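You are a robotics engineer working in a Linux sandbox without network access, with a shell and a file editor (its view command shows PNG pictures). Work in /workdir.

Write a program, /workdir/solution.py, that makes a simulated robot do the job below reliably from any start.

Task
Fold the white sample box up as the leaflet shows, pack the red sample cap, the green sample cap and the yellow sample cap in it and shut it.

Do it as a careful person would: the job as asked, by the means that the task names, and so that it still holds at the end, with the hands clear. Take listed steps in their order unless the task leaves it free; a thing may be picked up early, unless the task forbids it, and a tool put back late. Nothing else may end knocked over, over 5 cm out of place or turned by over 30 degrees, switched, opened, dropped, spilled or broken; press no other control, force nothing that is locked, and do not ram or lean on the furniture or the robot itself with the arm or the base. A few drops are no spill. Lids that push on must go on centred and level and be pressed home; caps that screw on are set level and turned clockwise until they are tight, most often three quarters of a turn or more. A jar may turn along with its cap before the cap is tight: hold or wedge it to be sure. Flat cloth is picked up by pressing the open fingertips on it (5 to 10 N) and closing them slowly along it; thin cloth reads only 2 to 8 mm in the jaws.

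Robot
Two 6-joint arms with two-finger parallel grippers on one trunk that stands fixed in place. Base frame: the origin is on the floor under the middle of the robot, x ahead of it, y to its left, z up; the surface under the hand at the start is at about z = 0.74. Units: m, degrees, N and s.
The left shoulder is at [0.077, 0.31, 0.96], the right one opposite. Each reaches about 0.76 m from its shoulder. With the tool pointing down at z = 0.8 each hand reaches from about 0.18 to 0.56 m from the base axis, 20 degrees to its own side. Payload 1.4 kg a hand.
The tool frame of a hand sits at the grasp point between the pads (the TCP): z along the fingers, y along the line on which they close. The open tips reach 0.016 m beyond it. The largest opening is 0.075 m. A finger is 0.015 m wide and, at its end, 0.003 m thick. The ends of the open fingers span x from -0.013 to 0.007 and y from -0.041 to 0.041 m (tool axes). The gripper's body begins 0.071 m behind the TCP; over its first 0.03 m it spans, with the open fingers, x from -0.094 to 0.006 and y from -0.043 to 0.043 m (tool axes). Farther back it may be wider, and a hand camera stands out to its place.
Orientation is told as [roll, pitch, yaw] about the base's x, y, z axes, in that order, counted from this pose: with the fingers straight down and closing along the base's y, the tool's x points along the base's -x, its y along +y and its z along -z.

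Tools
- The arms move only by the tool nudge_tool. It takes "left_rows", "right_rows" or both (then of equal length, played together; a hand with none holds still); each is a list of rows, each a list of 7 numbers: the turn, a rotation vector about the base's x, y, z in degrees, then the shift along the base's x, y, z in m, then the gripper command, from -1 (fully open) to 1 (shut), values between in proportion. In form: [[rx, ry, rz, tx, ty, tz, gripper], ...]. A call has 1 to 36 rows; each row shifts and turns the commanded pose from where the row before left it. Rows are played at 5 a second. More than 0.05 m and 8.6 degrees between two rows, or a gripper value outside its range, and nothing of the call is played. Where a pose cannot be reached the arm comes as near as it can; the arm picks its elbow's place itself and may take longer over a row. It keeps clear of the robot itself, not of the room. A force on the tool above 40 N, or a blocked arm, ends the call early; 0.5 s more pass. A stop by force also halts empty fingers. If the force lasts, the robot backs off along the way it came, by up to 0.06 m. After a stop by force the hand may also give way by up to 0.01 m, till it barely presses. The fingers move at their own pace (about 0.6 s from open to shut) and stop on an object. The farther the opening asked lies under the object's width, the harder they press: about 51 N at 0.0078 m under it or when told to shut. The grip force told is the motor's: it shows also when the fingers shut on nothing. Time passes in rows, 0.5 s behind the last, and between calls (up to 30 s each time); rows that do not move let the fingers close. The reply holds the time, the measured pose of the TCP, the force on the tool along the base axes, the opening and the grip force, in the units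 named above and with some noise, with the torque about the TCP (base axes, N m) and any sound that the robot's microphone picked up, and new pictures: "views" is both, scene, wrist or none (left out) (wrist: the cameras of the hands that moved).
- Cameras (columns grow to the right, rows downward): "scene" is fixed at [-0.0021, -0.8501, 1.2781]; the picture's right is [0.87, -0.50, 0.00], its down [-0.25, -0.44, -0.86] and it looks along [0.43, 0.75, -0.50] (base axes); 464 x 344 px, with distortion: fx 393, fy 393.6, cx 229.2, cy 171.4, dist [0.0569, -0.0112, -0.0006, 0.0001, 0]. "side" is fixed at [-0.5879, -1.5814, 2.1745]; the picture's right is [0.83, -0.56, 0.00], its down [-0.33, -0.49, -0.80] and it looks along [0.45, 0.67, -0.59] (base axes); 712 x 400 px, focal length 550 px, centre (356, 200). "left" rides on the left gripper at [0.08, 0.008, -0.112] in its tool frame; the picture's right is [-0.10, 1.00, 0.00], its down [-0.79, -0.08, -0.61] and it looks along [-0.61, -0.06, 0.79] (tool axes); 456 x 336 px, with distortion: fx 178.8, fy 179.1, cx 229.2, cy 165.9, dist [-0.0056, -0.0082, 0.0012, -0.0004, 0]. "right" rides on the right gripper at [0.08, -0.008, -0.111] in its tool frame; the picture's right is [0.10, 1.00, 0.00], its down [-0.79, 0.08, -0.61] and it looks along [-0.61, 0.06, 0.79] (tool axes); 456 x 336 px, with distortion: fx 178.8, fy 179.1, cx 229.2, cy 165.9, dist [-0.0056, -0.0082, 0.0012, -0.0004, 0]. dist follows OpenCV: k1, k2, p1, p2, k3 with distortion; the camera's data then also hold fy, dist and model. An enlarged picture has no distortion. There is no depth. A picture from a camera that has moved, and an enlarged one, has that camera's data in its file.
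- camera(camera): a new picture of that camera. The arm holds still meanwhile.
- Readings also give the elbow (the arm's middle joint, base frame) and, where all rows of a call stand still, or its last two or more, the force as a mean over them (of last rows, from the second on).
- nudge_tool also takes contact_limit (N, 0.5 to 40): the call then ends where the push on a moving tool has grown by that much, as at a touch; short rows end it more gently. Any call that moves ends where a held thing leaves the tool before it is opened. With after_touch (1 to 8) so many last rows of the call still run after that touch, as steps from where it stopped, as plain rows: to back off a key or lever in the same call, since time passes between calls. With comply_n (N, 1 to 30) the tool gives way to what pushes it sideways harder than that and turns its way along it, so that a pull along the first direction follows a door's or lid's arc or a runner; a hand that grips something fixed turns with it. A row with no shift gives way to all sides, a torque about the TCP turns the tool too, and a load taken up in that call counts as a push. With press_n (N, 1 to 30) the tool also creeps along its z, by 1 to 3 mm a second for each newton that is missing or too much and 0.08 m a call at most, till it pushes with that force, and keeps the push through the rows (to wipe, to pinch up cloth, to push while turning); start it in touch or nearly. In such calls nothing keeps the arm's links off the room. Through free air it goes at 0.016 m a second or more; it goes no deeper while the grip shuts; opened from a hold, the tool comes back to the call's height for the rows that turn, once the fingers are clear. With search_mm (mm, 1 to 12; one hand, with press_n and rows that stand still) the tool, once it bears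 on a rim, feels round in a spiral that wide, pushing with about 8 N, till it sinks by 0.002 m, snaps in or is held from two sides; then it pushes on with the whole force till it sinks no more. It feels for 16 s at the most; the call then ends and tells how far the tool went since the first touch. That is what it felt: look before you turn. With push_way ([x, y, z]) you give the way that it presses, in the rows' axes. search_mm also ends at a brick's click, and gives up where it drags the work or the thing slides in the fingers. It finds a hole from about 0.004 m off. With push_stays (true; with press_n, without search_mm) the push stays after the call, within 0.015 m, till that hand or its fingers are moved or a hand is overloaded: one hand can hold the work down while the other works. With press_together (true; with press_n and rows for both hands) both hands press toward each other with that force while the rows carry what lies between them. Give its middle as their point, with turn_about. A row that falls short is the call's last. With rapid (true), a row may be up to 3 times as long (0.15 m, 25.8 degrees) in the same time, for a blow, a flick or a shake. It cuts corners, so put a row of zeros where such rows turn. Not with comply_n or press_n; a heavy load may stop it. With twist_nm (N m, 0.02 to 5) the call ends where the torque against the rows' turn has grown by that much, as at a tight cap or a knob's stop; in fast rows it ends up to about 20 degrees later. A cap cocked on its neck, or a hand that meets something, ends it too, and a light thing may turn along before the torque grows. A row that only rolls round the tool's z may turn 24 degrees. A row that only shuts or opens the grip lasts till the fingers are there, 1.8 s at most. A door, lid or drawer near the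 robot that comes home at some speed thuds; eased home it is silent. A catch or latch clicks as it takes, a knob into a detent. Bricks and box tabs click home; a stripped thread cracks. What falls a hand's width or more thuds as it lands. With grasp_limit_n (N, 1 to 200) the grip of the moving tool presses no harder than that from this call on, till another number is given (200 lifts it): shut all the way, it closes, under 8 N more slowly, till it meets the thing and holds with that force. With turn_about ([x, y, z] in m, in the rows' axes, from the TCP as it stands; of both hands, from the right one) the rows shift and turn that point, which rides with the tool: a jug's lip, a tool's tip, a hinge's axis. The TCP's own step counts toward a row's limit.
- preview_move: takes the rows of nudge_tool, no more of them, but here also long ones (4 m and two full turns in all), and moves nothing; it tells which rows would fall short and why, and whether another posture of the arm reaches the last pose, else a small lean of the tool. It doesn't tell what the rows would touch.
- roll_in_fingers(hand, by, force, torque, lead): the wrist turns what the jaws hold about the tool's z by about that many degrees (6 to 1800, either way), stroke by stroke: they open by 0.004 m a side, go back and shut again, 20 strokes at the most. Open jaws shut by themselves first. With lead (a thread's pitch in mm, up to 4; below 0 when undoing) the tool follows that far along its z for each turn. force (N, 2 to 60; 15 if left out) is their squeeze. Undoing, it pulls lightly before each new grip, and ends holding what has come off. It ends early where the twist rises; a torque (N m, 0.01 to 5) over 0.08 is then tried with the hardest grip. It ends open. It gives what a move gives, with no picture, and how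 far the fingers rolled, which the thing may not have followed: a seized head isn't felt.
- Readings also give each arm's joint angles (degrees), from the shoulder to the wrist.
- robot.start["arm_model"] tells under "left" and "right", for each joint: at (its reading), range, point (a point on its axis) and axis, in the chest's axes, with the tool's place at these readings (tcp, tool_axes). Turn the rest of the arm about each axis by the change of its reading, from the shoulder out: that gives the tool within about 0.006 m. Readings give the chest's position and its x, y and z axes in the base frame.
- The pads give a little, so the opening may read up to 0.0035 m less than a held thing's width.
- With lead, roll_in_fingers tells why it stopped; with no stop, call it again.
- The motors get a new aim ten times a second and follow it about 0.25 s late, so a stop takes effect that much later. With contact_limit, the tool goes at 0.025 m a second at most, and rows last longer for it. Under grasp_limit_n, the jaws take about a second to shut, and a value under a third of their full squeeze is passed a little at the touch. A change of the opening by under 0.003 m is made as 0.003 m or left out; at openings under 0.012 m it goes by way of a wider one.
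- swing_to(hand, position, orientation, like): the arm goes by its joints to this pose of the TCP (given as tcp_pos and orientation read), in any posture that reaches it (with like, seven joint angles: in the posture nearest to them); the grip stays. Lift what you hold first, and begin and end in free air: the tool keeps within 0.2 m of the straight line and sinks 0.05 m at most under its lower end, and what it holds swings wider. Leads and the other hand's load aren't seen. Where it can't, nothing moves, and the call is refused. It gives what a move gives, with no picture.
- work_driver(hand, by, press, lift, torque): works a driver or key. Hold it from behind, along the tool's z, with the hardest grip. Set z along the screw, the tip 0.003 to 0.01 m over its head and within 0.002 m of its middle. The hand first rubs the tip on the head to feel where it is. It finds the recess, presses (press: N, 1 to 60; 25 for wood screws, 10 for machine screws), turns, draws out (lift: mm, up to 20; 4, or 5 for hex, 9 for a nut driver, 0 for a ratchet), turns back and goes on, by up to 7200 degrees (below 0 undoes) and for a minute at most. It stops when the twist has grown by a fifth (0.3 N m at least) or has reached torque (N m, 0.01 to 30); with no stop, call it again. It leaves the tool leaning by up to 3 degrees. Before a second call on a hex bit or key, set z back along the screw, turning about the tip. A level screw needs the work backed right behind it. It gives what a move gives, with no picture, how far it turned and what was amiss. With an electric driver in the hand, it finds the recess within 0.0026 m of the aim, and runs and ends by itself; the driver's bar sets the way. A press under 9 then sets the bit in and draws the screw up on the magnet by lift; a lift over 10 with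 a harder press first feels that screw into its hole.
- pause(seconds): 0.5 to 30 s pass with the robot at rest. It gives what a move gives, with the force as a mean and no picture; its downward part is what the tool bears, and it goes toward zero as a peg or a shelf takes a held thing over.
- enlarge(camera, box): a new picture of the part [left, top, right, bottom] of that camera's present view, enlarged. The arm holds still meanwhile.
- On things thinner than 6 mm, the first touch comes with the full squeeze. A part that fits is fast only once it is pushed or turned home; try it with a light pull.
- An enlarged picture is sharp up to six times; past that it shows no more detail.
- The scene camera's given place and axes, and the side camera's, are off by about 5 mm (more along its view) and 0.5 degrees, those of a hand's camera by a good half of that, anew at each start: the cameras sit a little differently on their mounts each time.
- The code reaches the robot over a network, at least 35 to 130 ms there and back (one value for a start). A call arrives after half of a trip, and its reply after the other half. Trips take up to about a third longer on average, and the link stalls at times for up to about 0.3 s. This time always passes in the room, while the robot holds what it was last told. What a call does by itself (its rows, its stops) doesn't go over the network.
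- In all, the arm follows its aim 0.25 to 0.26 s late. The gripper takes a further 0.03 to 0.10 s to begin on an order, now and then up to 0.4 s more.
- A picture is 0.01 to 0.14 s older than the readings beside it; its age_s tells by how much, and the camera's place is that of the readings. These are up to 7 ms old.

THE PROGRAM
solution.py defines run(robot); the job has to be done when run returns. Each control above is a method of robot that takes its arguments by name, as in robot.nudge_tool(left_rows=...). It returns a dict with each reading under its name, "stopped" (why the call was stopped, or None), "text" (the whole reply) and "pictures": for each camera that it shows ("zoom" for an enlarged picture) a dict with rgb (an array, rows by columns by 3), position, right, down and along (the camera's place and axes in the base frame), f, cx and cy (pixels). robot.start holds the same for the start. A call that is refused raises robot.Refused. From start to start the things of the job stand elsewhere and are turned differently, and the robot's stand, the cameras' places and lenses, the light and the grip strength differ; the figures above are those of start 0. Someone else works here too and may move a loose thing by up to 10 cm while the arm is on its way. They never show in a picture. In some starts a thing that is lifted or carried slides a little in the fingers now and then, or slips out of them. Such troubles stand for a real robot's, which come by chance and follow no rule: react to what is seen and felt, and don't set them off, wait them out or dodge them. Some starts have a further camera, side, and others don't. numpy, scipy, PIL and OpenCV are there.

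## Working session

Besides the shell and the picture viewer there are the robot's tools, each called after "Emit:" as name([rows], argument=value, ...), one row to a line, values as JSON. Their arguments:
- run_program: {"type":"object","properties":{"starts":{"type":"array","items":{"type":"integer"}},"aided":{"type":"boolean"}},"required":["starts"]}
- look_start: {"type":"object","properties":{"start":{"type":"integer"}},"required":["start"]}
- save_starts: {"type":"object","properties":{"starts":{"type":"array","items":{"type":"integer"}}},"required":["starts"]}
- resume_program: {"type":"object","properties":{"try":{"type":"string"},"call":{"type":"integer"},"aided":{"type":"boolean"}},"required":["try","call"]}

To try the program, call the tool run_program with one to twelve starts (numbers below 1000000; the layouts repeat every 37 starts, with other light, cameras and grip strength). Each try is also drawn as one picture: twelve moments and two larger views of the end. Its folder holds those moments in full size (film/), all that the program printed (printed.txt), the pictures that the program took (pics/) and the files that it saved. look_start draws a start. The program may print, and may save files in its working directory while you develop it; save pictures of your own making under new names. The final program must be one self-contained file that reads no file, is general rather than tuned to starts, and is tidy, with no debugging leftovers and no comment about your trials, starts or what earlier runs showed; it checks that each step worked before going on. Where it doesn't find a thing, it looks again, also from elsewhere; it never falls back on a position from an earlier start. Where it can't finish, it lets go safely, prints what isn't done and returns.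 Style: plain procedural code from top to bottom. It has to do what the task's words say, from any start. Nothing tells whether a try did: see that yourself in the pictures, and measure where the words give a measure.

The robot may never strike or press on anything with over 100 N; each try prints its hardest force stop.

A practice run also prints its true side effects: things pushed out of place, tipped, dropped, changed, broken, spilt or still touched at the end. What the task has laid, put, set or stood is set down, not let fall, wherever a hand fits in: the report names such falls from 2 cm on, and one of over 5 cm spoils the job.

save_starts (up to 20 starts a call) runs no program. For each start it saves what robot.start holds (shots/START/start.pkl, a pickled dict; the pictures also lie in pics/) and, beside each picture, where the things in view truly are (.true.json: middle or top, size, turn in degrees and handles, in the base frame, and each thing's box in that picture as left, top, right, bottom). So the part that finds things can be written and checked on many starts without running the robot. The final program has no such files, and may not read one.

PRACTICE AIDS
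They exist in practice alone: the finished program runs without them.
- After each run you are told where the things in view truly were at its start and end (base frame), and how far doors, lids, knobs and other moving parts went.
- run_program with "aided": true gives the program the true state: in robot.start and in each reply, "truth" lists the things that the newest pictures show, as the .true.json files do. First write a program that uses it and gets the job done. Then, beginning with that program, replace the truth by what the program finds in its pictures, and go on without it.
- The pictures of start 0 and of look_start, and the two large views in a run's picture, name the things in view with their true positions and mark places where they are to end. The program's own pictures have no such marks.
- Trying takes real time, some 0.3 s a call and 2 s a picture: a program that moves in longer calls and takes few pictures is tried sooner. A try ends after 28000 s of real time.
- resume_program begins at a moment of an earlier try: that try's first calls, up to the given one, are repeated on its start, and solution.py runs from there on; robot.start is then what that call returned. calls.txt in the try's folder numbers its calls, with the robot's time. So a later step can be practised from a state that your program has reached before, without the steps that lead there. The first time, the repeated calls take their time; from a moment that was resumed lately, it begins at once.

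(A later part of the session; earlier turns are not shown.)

```bash
cd /workdir; cat src/d_table.py src/z_run.py
```

```text
# ---------------------------------------------------------------- the table, and moving things about on it

def overlook(h, y, far=False):
    a = from_table(vec(410, y, 190), pointing(180, (-22, 0))) if far else from_table(vec(270, y, 205), POINTING_DOWN)
    travel(h, a._replace(w=75))
    return take_view(h)


def find_box(views):
    """Fit the box in the views where it was last known, or else wherever it is."""
    may_have_moved(12, 4)
    for yaws in (None, np.arange(0, 360, 5)):
        for view in views:
            if absorb(view) if yaws is None else search(view, yaws):
                return sum(absorb(v) for v in views if v is not view) + 1
    return 0


def placed(polygons, B):
    return draw([apply(B, P) for P in polygons], GRID[0, 0], GRID.shape[:2]) > 0


def near(point, mm):
    return norm(GRID - point[:2], axis=-1) < mm


def value_at(image, P):
    return sample(image, (P[..., :2] - GRID[0, 0])[..., ::-1] / CELL)


def distance_to(mask):
    return cv2.distanceTransform((mask == 0).astype(np.uint8), cv2.DIST_L2, 5) * CELL


def see_caps(views):
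    """Take each cap's place from the view that shows it best; the colours that were seen."""
    seen = []
    for colour in COLOURS:
        middle, share = max((find_cap(view, colour) for view in views), key=lambda found: found[1])
        if share > 0.45:
            S.caps[colour] = middle
            seen.append(colour)
    return seen


def survey():
    """Find the box, the caps, the table's edges and where it is bare."""
    views = [make_view(h, S.robot.start['pictures'][h]) for h in HANDS[::-1]]
    for far in (False, True):
        views += [overlook(h, y, far) for h, y in (('left', 330), ('right', -80), ('right', -330), ('left', 80))]
        if not find_box(views):
            continue
        card = placed(card_corners(S.angle), box_frame())
        bare = grown(card, 10) | (sum(from_above(view, view.brown) for view in views) > 0.5)
        bare = cv2.morphologyEx(bare.astype(np.uint8), cv2.MORPH_OPEN, np.ones((3, 3), np.uint8))
        labels = cv2.connectedComponents(bare)[1]
        S.bare = labels == np.median(labels[card])
        front_face = np.median(GRID_X[S.bare.argmax(0)][S.bare.sum(0) > 30])
        S.edge = front_face + 10 + 0.12 * max(front_face - 190, 0)
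        S.right_end = np.median(GRID_Y[S.bare.argmax(1)][S.bare.sum(1) > 100])
        if len(see_caps(views)) == len(COLOURS):
            break
    else:
        raise Failed('the box and the three caps were not all found')
    for middle in S.caps.values():
        S.bare |= near(middle, 52) & (GRID[..., 0] > S.edge)
    things = ~S.bare & (np.abs(GRID[..., 0] - S.edge - 160) < 145) & (GRID[..., 1] > 100)
    things = cv2.morphologyEx(things.astype(np.uint8), cv2.MORPH_OPEN, np.ones((5, 5), np.uint8))
    choose_spots(GRID_Y[things.any(0).argmax()])


def choose_spots(left_end):
    """Where the box is worked on. The near side lies either well on the table or well over its edge."""
    x = max(402, S.edge + 168) if S.edge < 258 else max(385, S.edge + 78)
    y = np.clip(S.right_end + 375, -175, -125)
    S.tray_spot, S.packing_spot = vec(x, y, 180), vec(x, y + 135, 180)
    S.lid_spot = vec(x, np.clip(left_end - 190, -15, 30), 180)


def is_at(spot, mm, degrees):
    return norm(S.estimate[:2] - spot[:2]) < mm and abs(wrap(S.estimate[2] - spot[2])) < degrees


def between(a, b, t):
    """A pose of the card on its way from a to b, turning about its middle."""
    middle = 80 * Y
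    yaw = a[2] + t * wrap(b[2] - a[2])
    p = (1 - t) * apply(flat_frame(*a), middle) + t * apply(flat_frame(*b), middle) - rot(yaw * Z) @ middle
    return vec(*p[:2], yaw)


def stations(goal):
    """The poses by which the card gets to a goal; a wide turn is made over the table's front edge."""
    start = S.estimate[:3].copy()
    turn = wrap(goal[2] - start[2])
    if abs(turn) < 60:
        return [start, goal]
    pivot = vec(max(310, S.edge + 65), -170)
    yaws = start[2] + np.linspace(0, turn, int(abs(turn) / 40) + 2)[:-1]
    return [start] + [vec(*(pivot - rot(yaw * Z) @ (80 * Y))[:2], yaw) for yaw in yaws] + [goal]


def needed_room():
    """Where no cap's middle may be: on the card's way to the spot for folding, and where the hands work there."""
    poses = stations(S.tray_spot)
    room = np.zeros(GRID.shape[:2], bool)
    for a, b in zip(poses, poses[1:]):
        for t in np.linspace(0, 1, 8):
            room |= placed(card_corners(S.angle), flat_frame(*between(a, b, t)))
    lanes = [np.array([(-x, y, 0), (x, y, 0), (x, 400, 0), (-x, 400, 0)]) for x, y in ((205, -200), (135, -275))]
    return grown(room, CAP_RADIUS + 15) | placed(lanes, flat_frame(*S.tray_spot))


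def from_shoulder(h, P):
    return norm(P[..., :2] - S.arm[h].points[0][:2], axis=-1)


def toward_shoulder(h, P, turn=0, lean=0):
    """An orientation in the base frame with the camera toward the shoulder, turned from there, leaning its way."""
    d = S.arm[h].points[0][:2] - P[:2]
    return rot((np.degrees(np.arctan2(d[1], d[0])) + turn) * Z) @ pointing(0, (lean, 0))


def drag_points(a, b):
    """A point of the card for each hand that lies flat on the table and within reach at both poses."""
    F = panel_frames(S.angle)
    P = np.array([(x, y, 3) for x in np.arange(-120, 121, 20) for y in np.arange(-180, 341, 20)], float)
    flat = [(P[:, :2] @ p.normals.T < p.offsets - 8).all(1) for n, p in CARD.items() if F[n][2, 2] > 0.998]
    P = P[np.any(flat, 0)]
    if len(flat) < len(CARD):
        P = P[(np.abs(P[:, 0]) < 25) & (np.abs(np.abs(P[:, 1]) - 91) > 45)]
    ends = np.array([apply(flat_frame(*pose), P) for pose in (a, b)])
    off = ((ends[..., 0] < S.edge + 25) | (ends[..., 1] < S.right_end + 25)).any(0)
    cost = {}
    for h in HANDS:
        far = from_shoulder(h, ends)
        cost[h] = (np.maximum(far - 470, 0) + 2 * np.maximum(260 - far, 0)).max(0) + 1000 * (off | (far > 640).any(0))
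    apart = norm(P[:, None] - P, axis=-1)
    beside = (ends[:, :, None, 1] - ends[:, None, :, 1]).min(0)
    total = (cost['left'][:, None] + cost['right'] + 0.3 * np.maximum(330 - apart, 0)
             + 3 * np.maximum(180 - apart, 0) + 3 * np.maximum(130 - beside, 0))
    i, j = np.unravel_index(total.argmin(), total.shape)
    if total[i, j] > 500:
        raise Failed('the hands cannot reach the card to move it')
    return {'left': P[i], 'right': P[j]}


def drag(goal, force=7):
    """Slide the card over the table under a fingertip of each hand."""
    points, poses = drag_points(S.estimate[:3], goal), {}
    for h in HANDS:
        release(h)
    for h, P in points.items():
        ends = np.array([apply(flat_frame(*pose), P) for pose in (S.estimate[:3], goal)])
        lean = np.interp(from_shoulder(h, ends).max(), [440, 640], [0, 32])
        poses[h] = toward_shoulder(h, ends.mean(0), 0, lean)
    for h in HANDS[::-1]:
        hold(h, points[h], box_frame()[:3, :3].T @ poses[h], force)
    start, goals = S.estimate[:3].copy(), {h: [] for h in HANDS}
    ways = {h: apply(flat_frame(*goal), P) - apply(flat_frame(*start), P) for h, P in points.items()}
    for t in np.linspace(0, 1, int(max(map(norm, ways.values())) / 10) + 2):
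        S.estimate[:3] = between(start, goal, t)
        B = box_frame()[:3, :3].T
        for h in HANDS:
            S.holding[h] = Aim(points[h], B @ poses[h], F=force * (0.35 * B @ unit(ways[h]) - Z))
            goals[h].append(command(h, S.holding[h]))
    may_have_moved(8, 2)
    play(goals, wait=1)
    for h in HANDS:
        learn(h, S.holding[h], 0.8)
    play({h: [command(h, S.holding[h])] for h in HANDS}, step=6, wait=1)
    for h in HANDS:
        forget(h)
    aims, S.holding = S.holding, dict.fromkeys(HANDS)
    for part in (lambda a: a._replace(F=-force * Z), lambda a: shifted(a, 0), lambda a: shifted(a, 90 * Z)):
        play({h: [command(h, part(a))] for h, a in aims.items()})
    look('right')


def carry(goal):
    """Slide the folded tray by its front wall."""
    park('right')
    release('left')
    a = Aim(vec(0, -88.3, 30), pointing(0, (10, -3)), 36)
    travel('left', shifted(a, 60 * Z))
    look('left')
    settle('left', shifted(a, 40 * Z))
    move('left', a, wait=1)
    a = a._replace(w=0)
    move('left', a, wait=5, grasp_limit_n=20)
    if not 4 < opening('left') < 16:
        raise Mishap('the front wall is not in the jaws')
    start, goals = S.estimate[:3].copy(), []
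    for t in np.linspace(0, 1, 8)[1:]:
        S.estimate[:3] = start + t * vec(*(goal - start)[:2], wrap(goal[2] - start[2]))
        goals.append(command('left', a._replace(F=-Z)))
    may_have_moved(5, 3)
    play({'left': goals}, step=15, wait=1)
    settle('left', a)
    a = a._replace(w=36)
    move('left', a, wait=3, grasp_limit_n=200)
    move('left', shifted(a, 70 * Z))
    look('left')


def obstacles(but):
    """Distances to all that stands on the table but one cap, and to what is taller than a cap."""
    tall = cv2.morphologyEx((~S.bare & (GRID[..., 0] > S.edge + 10)).astype(np.uint8), cv2.MORPH_OPEN, np.ones((3, 3), np.uint8))
    tall = (tall > 0) | placed([P for P in card_corners(S.angle) if P[:, 2].max() > 25], box_frame())
    caps = [near(middle, CAP_RADIUS) for colour, middle in S.caps.items() if colour != but]
    return distance_to(np.any(caps + [tall], 0)), distance_to(tall)


def cap_grip(colour, middle, z, lean):
    """The aim round a cap at that place with the most room for the fingers; None where it is out of reach."""
    low, tall = obstacles(colour)
    best, most = None, -np.inf
    for turn in range(-90, 91, 10):
        a = from_table(vec(*middle, z), toward_shoulder('left', middle, turn, lean))
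        P = apply(wanted_pose(a), np.vstack([finger_points(72), CAMERA_BODY])) - S.estimate[3] * Z
        room = min(value_at(low, P[P[:, 2] < 32]).min(), value_at(tall, P[P[:, 2] < 64]).min(), 22) - abs(turn) / 15
        if room > most and clear_of_trunk(a) and in_reach('left', a) and in_reach('left', shifted(a, 75 * Z)):
            best, most = a, room
    return best


def see_cap(colour, *aims):
    """Where a cap is now, seen with the left hand from these aims in turn or else from above the table."""
    for a in aims:
        travel('left', a)
        if colour in see_caps([take_view('left')]):
            return S.caps[colour]
    for y, far in ((S.caps[colour][1], False), (300, False), (60, True), (260, True), (-60, False)):
        if colour in see_caps([overlook('left', np.clip(y, -60, 380), far)]):
            return S.caps[colour]
    raise Failed('the %s cap is nowhere to be seen' % colour)


def hover(colour, grip):
    """Bring the hand over a cap until the cap is seen where the hand is; `grip` gives the aim for a place."""
    for _ in range(4):
        before = S.caps[colour]
        a = grip(before)
        if a is None:
            raise Mishap('the %s cap is out of reach' % colour)
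        if norm(see_cap(colour, shifted(a, 70 * Z)) - before) < 12:
            return a._replace(P=a.P + box_frame()[:3, :3].T @ vec(*(S.caps[colour] - before)))
    raise Mishap('the %s cap is not where it was seen' % colour)


def pull_cap(colour):
    """Draw a far cap nearer with a fingertip inside it."""
    def inside(middle):
        d = unit(vec(*(S.arm['left'].points[0][:2] - middle)))
        for lean in range(20, 56, 5):
            R = rot(lean * np.cross(Z, d)) @ toward_shoulder('left', middle, 90)
            a = from_table(vec(*middle, 3) - 8 * d, R)
            if in_reach('left', a) and in_reach('left', shifted(a, 70 * Z)):
                return a

    a = hover(colour, inside)
    middle, room = S.caps[colour], obstacles(colour)[0]
    ways = np.array([length * vec(*cos_sin(turn)) for turn in range(90, 271, 10) for length in range(30, 181, 15)])
    gaps = value_at(room, vec(*middle) + ways[:, None] * np.linspace(0.3, 1, 8)[:, None]).min(1) - CAP_RADIUS
    way = ways[(np.maximum(from_shoulder('left', vec(*middle) + ways), 520) - 12 * np.minimum(gaps, 15)
                + 0.1 * norm(ways, axis=1)).argmin()]
    d = box_frame()[:3, :3].T @ way
    settle('left', shifted(a, 35 * Z))
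    move('left', a._replace(F=-2 * Z), step=8, wait=1)
    move('left', a._replace(P=a.P + d, F=unit(d) - 2 * Z), step=10, wait=1)
    move('left', shifted(a, d), shifted(a, d + 70 * Z), step=12)
    S.caps[colour] = middle + way[:2]


def move_cap(colour, place, height):
    """Take a cap, carry it at that height to the place that `place()` gives, and set it down."""
    park('right')
    release('left')
    if from_shoulder('left', S.caps[colour]) > 590:
        return pull_cap(colour)
    goal, floor = place()
    lean = np.interp(max(from_shoulder('left', p) for p in (S.caps[colour], goal)), [430, 590], [6, 25])
    a = hover(colour, lambda middle: cap_grip(colour, middle, 7, lean))._replace(w=75)
    goal, floor = place()
    b = cap_grip(colour, goal, 7 + floor, lean)
    if b is None:
        raise Mishap('the place for the %s cap is out of reach' % colour)
    settle('left', shifted(a, 32 * Z))
    move('left', a, step=10, wait=1)
    move('left', a._replace(w=0), wait=6, grasp_limit_n=12)
    if not 50 < opening('left') < 63:
        raise Mishap('the %s cap is not in the jaws' % colour)
    move('left', shifted(a, height * Z)._replace(w=0), step=15)
    travel('left', shifted(b, height * Z), clear=height)
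    S.caps[colour] = goal
    settle('left', shifted(b, max(32, height - 25) * Z))
    settle('left', shifted(b, 8 * Z), times=1, step=10)
    move('left', b._replace(F=-Z), step=4, wait=1)
    b = b._replace(w=70)
    move('left', b, wait=3, grasp_limit_n=200)
    move('left', shifted(b, 75 * Z), step=15)
    see_caps([take_view('left')])


def caps_in_the_way():
    room = needed_room()
    return [colour for colour, middle in S.caps.items() if value_at(room, middle) > 0.5]


def put_aside(colour):
    def place():
        gap = np.minimum(obstacles(colour)[0], GRID[..., 0] - S.edge + 15) - CAP_RADIUS
        far = from_shoulder('left', GRID)
        cost = (0.1 * norm(GRID - S.caps[colour], axis=-1) - np.minimum(gap, 35) + 10 * np.maximum(12 - gap, 0)
                + 0.5 * np.maximum(far - 480, 0) + np.maximum(270 - far, 0) + 1000 * (grown(needed_room(), 12) | ~S.bare))
        if cost.min() > 200:
            raise Failed('there is no room to put the %s cap aside' % colour)
        return GRID[np.unravel_index(cost.argmin(), cost.shape)], 0

    move_cap(colour, place, 36)


# ---------------------------------------------------------------- the job

def begin(robot):
    S.__dict__.clear()
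    S.robot, S.reading, S.clicks = robot, robot.start, 0
    S.arm = {h: arm_model(robot.start, h) for h in HANDS}
    S.sent = {h: (read_pose(h), 75) for h in HANDS}
    S.bias = {h: np.zeros(6) for h in HANDS}
    S.holding, S.held_at = dict.fromkeys(HANDS), None
    S.mount, S.mounts_seen = {}, {h: [] for h in HANDS}
    S.estimate = np.r_[400, 0, 180, TABLE_Z, np.zeros(48)].astype(float)
    S.cov = np.diag(np.r_[100, 100, 30, 6, ARM_SPREAD, ARM_SPREAD] ** 2)
    S.angle, S.doubt, S.unknown = dict.fromkeys(HINGES, 0.), dict.fromkeys(HINGES, 0.), {}
    S.edge, S.caps = 0, {}


def recover():
    """Free both hands and see afresh where the box and the caps are."""
    back_off()
    y = S.estimate[1]
    views = [overlook('left', 330), overlook('right', np.clip(y - 60, -330, -80)), overlook('right', -380),
             overlook('left', np.clip(y + 150, 0, 200))]
    if not find_box(views):
        raise Mishap('the box is not seen')
    see_caps(views)


def achieve(what, done, action, *arguments, tries=5):
    """Do a step, with more effort each time, until its result is seen."""
    upset = False
    for effort in range(tries + 1):
        try:
            if upset:
                recover()
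            upset = False
            if done():
                return
            if effort < tries:
                action(*arguments, min(effort, 2))
        except Mishap as trouble:
            print('Trouble before %s: %s' % (what, trouble))
            upset = True
    raise Failed('could not see to it that ' + what)


def folded(name, least):
    return lambda: known(name) and S.angle[name] >= least


def clear_caps():
    achieve('the caps are out of the way', lambda: not caps_in_the_way(), lambda _: put_aside(caps_in_the_way()[0]), tries=8)


def do_job():
    survey()
    clear_caps()
    achieve('the card lies where it is folded', lambda: is_at(S.tray_spot, 12, 4), lambda _: go_to(S.tray_spot, 12, 4))
    for s in (1, -1):
        achieve('a side is up', folded(('side', s), 84), fold_side, s)
    for s in (-1, 1):
        achieve('a back ear is in', folded(('ear', s, 1), 78), fold_ear, s, 1)
    achieve('the inner wall is off the table', folded('inner', 9), crease_inner)
    for s in (-1, 1):
        achieve('a front ear is in', folded(('ear', s, -1), 84), fold_ear, s, -1)
    for s in (1, -1):
        achieve('a side is upright', folded(('side', s), 85), stand_side, s)
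    achieve('the front wall is up', folded('front', 30), raise_front)
    achieve('the tabs are locked', front_locked, roll_front)
    achieve('the tray stands by the caps', lambda: is_at(S.packing_spot, 25, 10), lambda _: go_to(S.packing_spot, 25, 10))
    for colour in COLOURS:
        achieve('the %s cap is packed' % colour, lambda: is_packed(colour), pack, colour, tries=6)
    for s in (1, -1):
        achieve('a wing is up', folded(('wing', s), 90), fold_wing, s)
    achieve('the flap is up', folded('flap', 60), fold_flap)
    achieve('the lid is shut', lambda: known('back', 'lid') and lid_angle() > 170, shut_lid, tries=1)


def run(robot):
    begin(robot)
    try:
        do_job()
        print('The box is folded, packed and shut.')
    except (Failed, Mishap) as trouble:
        print('The job is not finished:', trouble)
    back_off()
```

```bash
cd /workdir; cat src/e_fold.py src/f_lid.py
```

```text
# ---------------------------------------------------------------- folding the tray

def outward(name):
    return vec(*-CARD[name].normals[0])


def known(*names):
    return not any(n in S.unknown for n in names)


def pinch(name, C, L, R0, level, top):
    """Pin the card behind a flat panel's hinge with one fingertip, pinch the panel's edge and tilt it up."""
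    h, d, w = 'right', outward(name), 75

    def aim(x, z, tilt, w, force=0, jaws=None, share=0.):
        R = rot(tilt * np.cross(d, Z)) @ R0
        tip = fingertip(R, -d, w)
        at = tip * [1, 1 - 2 * share, 1]
        return Aim(C + x * d + z * Z + R @ (at - tip), R, w if jaws is None else jaws, -force * Z, at)

    x = L + 6 - w
    travel(h, aim(x, 70, level, w))
    look(h)
    settle(h, aim(x, 13, level, w), step=25)
    move(h, aim(x, 3, level, w, 2, share=0.5), step=3, wait=1)
    move(h, aim(x, 3, level, w, 21, share=0.3), wait=1)
    expect(name, 10, anywhere=(0, 40))
    move(h, aim(x, 3, level, w, 21, 0, 0.3), wait=7, grasp_limit_n=14)
    w = opening(h)
    x = (where(h, fingertip(R0, -d, w)) - C) @ d
    forget(h)
    move(h, *[aim(x, 3, tilt, w, 21, 0) for tilt in np.linspace(-1, top, 9)], step=30, turn=5, wait=1)
    move(h, aim(x, 3, top, 75, 6), step=40, wait=1)
    move(h, aim(x - 4, 12, top, 75), aim(x - 4, 30, 10, 75), aim(x + 50, 85, 0, 75), grasp_limit_n=200)
    may_have_moved(8, 3)
    inspect(h)
    return w


def crease(name, C, L, R, top):
    """Pinch a panel until its edge stays off the table. Where the pinning fingertip slid, it gets more of the load."""
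    level = -2.3
    for _ in range(4):
        if S.angle[name] >= 9 or overhangs(name, C, L):
            return
        park('left')
        release('right')
        level += 1.3 if pinch(name, C, L, R, level, top) < L + 9 else -0.8
    if S.angle[name] < 9:
        raise Mishap('a panel does not come up')


def overhangs(name, C, L):
    return apply(box_frame(), C + L * outward(name))[0] < S.edge


def can_be_lifted(name, C, L):
    """A panel's edge has to stand well out over the table's, or lie well on the table and clear of the robot."""
    x = apply(box_frame(), C + L * outward(name))[0]
    return x < S.edge - 12 or x > max(S.edge + 16, 252) or S.angle[name] > 25


def push_over(h, name, C, L, R, w, end, push, presses=(), dwell=0):
    """Lift a panel by its edge with one finger's pad, fold it over to `end` and press the fold down.

    Once the panel is well up, the push slants toward the fingertip that holds the card, lest the card turn about it.
    """
    d, r = outward(name), L - 10
    at, along = fingertip(R, d, w), np.cross(Z, d)
    slant = np.clip((S.holding[other(h)].P - C) @ along / 200, -0.3, 0.3) * along

    def aim(x, z, F=vec()):
        return Aim(C + x * d + z * Z, R, w, F, at)

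    def by_edge(angle, under, off=0., F=vec()):
        c, s = cos_sin(angle)
        return aim(L * c + 3 * s - 0.75 + off + under * R[:, 2] @ d, L * s - under, F)

    def arc(angle):
        c, s = cos_sin(angle)
        if angle > 90:
            F = np.interp(angle, [60, 160], [32, 39]) * push / r * (c * Z + s * (slant - d))
            return aim(r * c + 3 * s, 3 + r * s - 3 * c, F)
        F = np.interp(angle, [start, start + 12, 40, 60, 85], [-1, 1, 1.5, 1.5, 0]) * Z
        F += np.interp(angle, [60, 75], [1, 0.8]) * push * (np.clip((angle - 55) / 20, 0, 1) * slant - d)
        return by_edge(angle, np.interp(angle, [55, 75, 90], [12, 14, 9]), 0, F)

    c, s = cos_sin(S.angle[name])
    travel(h, aim(L * c + 12, max(80, L * s + 25)))
    look(h)
    start, (c, s) = min(S.angle[name], 27), cos_sin(S.angle[name])
    move(h, aim(L * c + 10, L * s + 12))
    settle(h, aim(L * c + 7, max(6, L * s - 10)), step=12)
    expect(name, 0.57 * end, anywhere=(0, 130))
    if L * s < 42:
        angle = np.degrees(np.arctan2(s, c))
        under = 12 if overhangs(name, C, L) else min(12, L * s + 2)
        move(h, by_edge(angle, under, 6, -Z), step=4, wait=1)
        move(h, by_edge(angle, under, 0, -push * d - Z), step=12, wait=1)
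        move(h, *map(arc, np.linspace(angle, 62, 11)[1:]), wait=1)
    trace(h, [arc(a) for a in np.linspace(end, 76, int((end - 76) / 14) + 1)[::-1] if cos_sin(a)[0] < c], gain=0.5, most=30)
    forget(h)
    for force in presses:
        z = max((where(h, at) - C)[2] - 5, 6)
        move(h, aim(2 - r, z, -force * (Z + 0.15 * d)), step=15, wait=1)
    if dwell:
        call('pause', seconds=dwell)
    back = [aim(r * c + 3, r * s + 6) for c, s in zip(*cos_sin(np.linspace(160 if presses else end, 90, 5)))]
    move(h, *back, aim(15, r + 5), aim(20, 90))


def side_hand(s, y_left, y_right):
    """The hand that folds a panel on that side of the card, and its orientation; the other one holds the card down."""
    if s > 0:
        if not S.holding['right']:
            park('left')
        hold('right', vec(0, y_right, 3), pointing(0, (0, 25)), 25)
        return 'left', pointing(270, (0, -20), (13, 0))
    release('right')
    hold('left', vec(32, y_left, 3), pointing(0, (12, -29)), 20)
    return 'right', pointing(90, (0, 20), (-8, 0))


def fold_side(s, effort):
    name, C, L = ('side', s), vec(86.4 * s, 50), 51.6
    go_to(S.tray_spot, 25, 8, lambda: can_be_lifted(name, C, L))
    crease(name, C, L, pointing(90, (0, 10)), 27)
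    h, R = side_hand(s, -52, 52)
    for t in (1, -1):
        expect(('ear', s, t), S.angle['ear', s, t], 1)
    push_over(h, name, C * [1, -s, 1], L, R, 75, 135, 5.5, (11, 19, 27 + effort), 1 + 4 * effort)
    expect(name, 90, anywhere=(0, 130))
    for t in (1, -1):
        expect(('ear', s, t), -39, anywhere=(-70, 30))
    inspect(h)


def finger_points(w):
    return np.vstack([A[:4] * t + A[4:] * (1 - t) for A in hand_parts(w)[:4] for t in np.linspace(0, 1, 8)])


def ear_hand(s, t):
    """The hand that works at a corner of the tray and its orientation there; the other one holds the floor down."""
    go_to(S.tray_spot, 30, 10)
    if t > 0:
        release('right')
        hold('left', vec(35, -52, 3), pointing(0, (12, -28)))
        return 'right', pointing(295, (0, 20))
    if not S.holding['right']:
        park('left')
    hold('right', vec(0, 30, 3), pointing(0, (0, 20)))
    return 'left', pointing(45, (0, -20)) if s > 0 else pointing(55, (18, -25))


def fold_ear(s, t, effort):
    """Sweep an ear round with the shut fingers, till it lies nearly against its side."""
    name, (h, upright) = ('ear', s, t), ear_hand(s, t)

    def aim(angle, more=0., force=0.):
        fingers = (finger_points(0) - TIP) @ R.T
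        side = 90 - 13 * np.clip(angle / 90 - 1, 0, 1) ** 1.5
        F = panel_frames({**S.angle, ('side', s): side, name: angle})[name]
        off = (fingers[fingers[:, 2] < 22] @ F[:3, 2]).max() + more
        return Aim(apply(F, (117 * s, np.interp(angle, [-40, 30], [124, 134]) * t, -off)), R, 0, force * F[:3, 2])

    R = upright
    for _ in range(2):
        a = aim(S.angle[name], 12)
        R = eased(h, a._replace(R=upright), [a.P + 45 * Z], 21)
    travel(h, shifted(aim(S.angle[name], 12), 45 * Z))
    expect(name, S.angle[name], 6)
    look(h)
    start = S.angle[name]
    settle(h, shifted(aim(start, 12), 33 * Z), times=1)
    move(h, aim(start, 12))
    expect(name, 90, anywhere=(-60, 130))
    expect(('side', s), 80, 8)
    angles = [*np.linspace(178, start + 10, int((178 - start) / 25) + 1)[::-1], 178]
    trace(h, [aim(a, 0, np.interp(a, [-40, 178], [0.3, 1.8 + 0.4 * effort])) for a in angles], most=30)
    if effort:
        call('pause', seconds=3 * effort)
    forget(h)
    move(h, *map(aim, np.linspace(158, 80, 4)), shifted(aim(75), 55 * Z))
    inspect(h)


def stand_side(s, effort):
    """Push a side that leans outward upright."""
    h, R = ear_hand(s, -1)
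    out = Aim(vec(118 * s, -60 if s > 0 else -75, 38), R)
    travel(h, shifted(out, 50 * Z))
    expect(('side', s), 91, 5)
    move(h, out, Aim(out.P - (26 + 5 * effort) * s * X, R, F=-2.5 * s * X), wait=1)
    move(h, out, shifted(out, 55 * Z))
    look(h)


def crease_inner(effort):
    go_to(S.tray_spot, 30, 10)
    crease('inner', vec(45, -149.6), 50.4, pointing(0), 33)
    move('right', Aim(vec(0, -100, 120), pointing(0, (0, 20))), step=30)


def raise_front(effort):
    """Lift the front wall by the edge of the inner wall, so that it stays half up."""
    h, R, L = ear_hand(1, -1)[0], pointing(0, (10, 0), (0, -12)), 104
    at = fingertip(R, -Y, 60)

    def aim(y, z, F=vec()):
        return Aim(vec(0, -91.6 - y, z), R, 60, F, at)

    def arc(angle):
        c, s = cos_sin(angle)
        F = 2.4 * min(1, (angle - 7) / 15) * vec(0, s, c) + np.interp(angle, [20, 60], [4, 0]) * vec(0, c, -s)
        return aim(L * c, L * s - np.interp(angle, [7, 45, 100], [10, 12, 25]), F)

    travel(h, aim(L + 10, 70))
    look(h)
    settle(h, aim(L + 9, 4), step=15)
    move(h, aim(L, 3, 4 * Y), step=12, wait=1)
    expect('front', 42, anywhere=(0, 80))
    expect('top', 2, 5)
    expect('inner', 15, 6)
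    for first, last in ((7, 35), (35, 65), (65, 95)):
        move(h, *map(arc, np.linspace(first, last, 5)[1:]), wait=1)
        learn(h, arc(last), most=30)
    forget(h)
    move(h, aim(70, 75), aim(90, 75), aim(100, 115))
    inspect(h)


def roll_front(effort):
    """Push the front wall upright with one finger, roll the inner wall over it with the other, and work the tabs home."""
    h = ear_hand(1, -1)[0]

    def aim(y, z, lean, w, forward=0., up=0.):
        R = pointing(0, (15, 0), (0, -lean))
        return Aim(vec(0, y, z), R, w, vec(0, forward, up), fingertip(R, Y, w))

    def arc(angle):
        (c, s), force = cos_sin(angle), np.interp(angle, [40, 60, 92], [0, 2.5, 4])
        return aim(-91.6 - 38 * c - 3 * s, 2 + 38 * s - 3 * c, np.interp(angle, [30, 90], [45, 60]), 0, force * s, force * c)

    travel(h, aim(-165, 110, 18, 0))
    look(h)
    move(h, aim(-195, 90, 45, 0), aim(-180, 40, 45, 0))
    settle(h, aim(-140, 18, 45, 0), times=1)
    expect('front', 52, anywhere=(20, 100))
    expect('top', 50, 15)
    expect('inner', 55, 20)
    over = [(-95, 52, 62, 19, 3.2, 1.5), (-86, 68, 62, 34, 2.6, 1.5), (-76, 82, 62, 50, 2.2, 1), (-68, 87, 60, 56, 2.2, -1),
            (-60, 81, 53, 58, 2.5, -2.5), (-55, 72, 45, 57, 2.7, -3.2), (-52, 62, 36, 54, 2.8, -3.7),
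            (-51, 53, 27, 50, 3, -3.8), (-52, 44, 18, 46, 3.5, -3.5)]
    trace(h, [*map(arc, (45, 60, 75, 88)), *(aim(*p) for p in over)], most=50)
    move(h, aim(-55, 34, 10, 43, 2, -3.5), step=10)
    for force in (3, 6, 9, 12):
        move(h, aim(-57, 20, 3, 40, 0, -force), step=10, wait=1)
        if where(h)[2] < 25:
            break
    forget(h)
    clicks = S.clicks
    for squeeze in (25, 14, 35):
        move(h, aim(-80, 18, 0, 12, 0, -2)._replace(w=0), steady=False, step=4, wait=5, grasp_limit_n=squeeze)
        for lean in (-8, 10, -10, 10, -12, 8, -15, 0):
            if S.clicks == clicks:
                move(h, aim(-86, 15, lean, 0, 0, -2), steady=False, turn=4, wait=1)
        if S.clicks > clicks:
            break
        move(h, aim(-77, 15, 0, 20, 0, -4), steady=False, wait=3)
    move(h, aim(-72, 18, 0, 32), steady=False, wait=2, grasp_limit_n=200)
    move(h, aim(-72, 100, 0, 32))
    if S.clicks > clicks:
        expect_locked()
    inspect(h)
    if front_locked():
        expect_locked()


def expect_locked():
    for name, angle in (('front', 90), ('top', 81), ('inner', 98)):
        expect(name, angle, 2)


def front_locked():
    """Unless its tabs hold it, the front wall springs halfway back."""
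    return known('front') and S.angle['front'] > 80


def go_to(spot, mm, degrees, suits=lambda: True):
    for moves_left in (3, 2, 1, 0):
        if is_at(spot, mm, degrees) and suits():
            return
        if moves_left and front_locked():
            carry(spot)
        elif moves_left:
            for goal in stations(spot)[1:]:
                drag(goal)
    raise Mishap('the box did not get to its place')


# ---------------------------------------------------------------- packing, and the lid

PLACES = (vec(0, 42), vec(-36, -20), vec(36, -20))


def in_box(colour):
    return apply(inv(box_frame()), vec(*S.caps[colour]))[:2]


def is_packed(colour):
    x, y = in_box(colour)
    return abs(x) < 46 and -42 < y < 60


def pack(colour, effort):
    def place():
        others = [in_box(c) for c in COLOURS if c != colour]
        P = next(P for P in PLACES + (vec(),) if all(norm(P[:2] - other_cap) > 60 for other_cap in others) or not P.any())
        return apply(box_frame(), P)[:2], 3

    move_cap(colour, place, 68)


def fold_wing(s, effort):
    name, C, L = ('wing', s), vec(82 * s, 276), 43.5
    go_to(S.lid_spot, 25, 8, lambda: can_be_lifted(name, C, L))
    crease(name, C, L, pointing(90, (0, 10)), 25)
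    h, R = side_hand(s, 174, 306)
    push_over(h, name, vec(82, 208) if s > 0 else C, L, R, 75, 160, 4.5, (7 + 2 * effort,), 1 + 3 * effort)
    inspect(h)


def fold_flap(effort):
    C, L = vec(0, 316), 43
    go_to(S.lid_spot, 30, 10)
    crease('flap', C, L, pointing(0), 25)
    release('right')
    travel('right', Aim(vec(0, 340, 110), pointing(0, (0, 8)), 35))
    hold('left', vec(5, 188, 3), pointing(0, (12, -34)), 16)
    push_over('right', 'flap', C, L, pointing(0, (0, 8)), 35, 125 + 10 * effort, 4.8)
    inspect('right')


def across(angle):
    return vec(0, *cos_sin(angle))


def on_lid(angle, along, off=0.):
    """A point along the lid, and off its inner face, when back wall and lid together have turned by that angle."""
    return vec(0, 91.6, 1.5) + 51 * across(min(90, 0.84 * angle)) + along * across(angle) + off * across(angle + 90)


def lid_angle():
    return S.angle['back'] + S.angle['lid']


def steady_tray():
    """Rest the left hand's fingers on the front wall, out of the lid's way."""
    a = Aim(vec(0, -85, 55), pointing(90, (0, -43)), at=vec(-18, 0, 3))
    release('left')
    travel('left', shifted(a, 50 * Z))
    look('left')
    settle('left', shifted(a, 10 * Z))
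    move('left', a._replace(F=-2 * Z), step=4, wait=1)
    move('left', a._replace(F=vec(0, 1.5, -11)), step=15, wait=1)


def lift_lid(effort):
    """Raise the lid by its flap, so that it stays off the table."""
    def aim(angle, w=0, force=0.):
        R = pointing(0, (min(25, 0.6 * angle), 0), (0, 90 - 0.8 * angle - S.angle['flap']))
        return Aim(on_lid(angle, 173.4) + 24 * across(angle + S.angle['flap']), R, w, force * across(angle + 90))

    start = lid_angle()
    travel('right', shifted(aim(start, 36), 55 * Z))
    look('right')
    settle('right', shifted(aim(start, 36), 35 * across(start + S.angle['flap'])), times=1)
    move('right', aim(start, 36), wait=1)
    move('right', aim(start), wait=5, grasp_limit_n=12)
    if not 0.3 < opening('right') < 9:
        raise Mishap('the flap is not in the jaws')
    expect('back', 10, anywhere=(0, 60))
    expect('lid', 3, anywhere=(-20, 40))
    move('right', *[aim(a, 0, 0.7) for a in np.linspace(start, 55, 9)[1:]], wait=15)
    move('right', *map(aim, (44, 33, 22)), wait=1)
    move('right', aim(22, 40), wait=2, grasp_limit_n=200)
    move('right', shifted(aim(22, 40), 45 * across(22 + S.angle['flap'])))
    inspect('right')


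def swing_lid():
    """Push the lid over from behind; the hand opens as it goes, so that one finger stays behind the back wall."""
    def aim(angle):
        R, w = pointing(0, (0, np.interp(angle, [50, 110], [45, 25]))), np.interp(angle, [55, 110], [0, 54])
        along = np.interp(angle, [50, 120], [150, 48])
        P = on_lid(angle, along, -4) if angle > 45 else on_lid(angle, 173.4) - 45 * across(45) - 5 * across(135)
        way = across(angle + 90 if angle < 120 else np.interp(angle, [120, 140], [235, 265]))
        return Aim(P, R, w, np.interp(angle, [0, 90, 180], [40, 120, 190]) / along * way, fingertip(R, -Y, w))

    edge = Aim(vec(0, 316), pointing(0, (0, 45)))
    travel('right', shifted(edge, vec(0, 45, 72)))
    settle('right', shifted(edge, vec(0, 20, 6.5)))
    move('right', shifted(edge, vec(0, -20, 5.5)), step=10, wait=1)
    expect('back', 50, anywhere=(0, 100))
    expect('lid', 50, anywhere=(-10, 100))
    trace('right', map(aim, (25, 45, 65, 85, 103, 120, 133, 145, 154)), gain=0.6, most=30)


def tuck():
    """Bend the flap in between the left hand's fingers and lower the lid, while the right hand backs the box."""
    def aim(angle, w, lean, forward=0., down=0.):
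        R = pointing(0, (8, 0), (0, -lean))
        return Aim(on_lid(angle, 148.4, -2), R, w, vec(0, forward, -down), fingertip(R, Y, w))

    def behind(force):
        return Aim(vec(0, 95, 42), pointing(0, (0, 25)), F=-force * Y)

    forget('left')
    move('left', *[Aim(vec(0, y, z), pointing(90, (0, -43)), at=vec(6, 0, 16)) for y, z in ((-66, 63), (-66, 70), (-140, 80))])
    travel('left', shifted(aim(146, 52, 15), vec(0, -60, 15)))
    settle('left', aim(146, 52, 15))
    move('left', aim(157, 52, 15, 0, 1.2), step=10, wait=1)
    forget('right')
    move('right', shifted(behind(0), vec(0, 15, 48)), shifted(behind(0), 13 * Y))
    settle('right', shifted(behind(0), 7 * Y), times=1)
    for *step, back in ((157, 44, 18, 2, 1.5, 2), (157, 39, 25, 4, 2.5, 4), (166, 39, 25, 4, 2.5, 4), (175, 39, 25, 4, 2.5, 4),
                        (176, 55, 10, 0, 1.5, 0), (181, 60, 5, 0, 3, 0.5), (181, 60, 5, 0, 9, 2)):
        play({'left': [command('left', aim(*step))], 'right': [command('right', behind(back))]}, step=10, wait=1)
    call('pause', seconds=5)
    move('right', shifted(behind(0), vec(0, 35, 8)), shifted(behind(0), vec(0, 55, 90)))
    move('left', aim(178, 60, 5), aim(174, 60, 5), step=4, wait=1)
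    move('left', aim(150, 60, 5))
    expect('back', 88, anywhere=(30, 100))
    expect('lid', 90, anywhere=(20, 100))
    inspect('left')


def shut_lid(effort):
    go_to(S.lid_spot, 30, 10)
    steady_tray()
    if lid_angle() < 8:
        lift_lid(effort)
    swing_lid()
    tuck()
```

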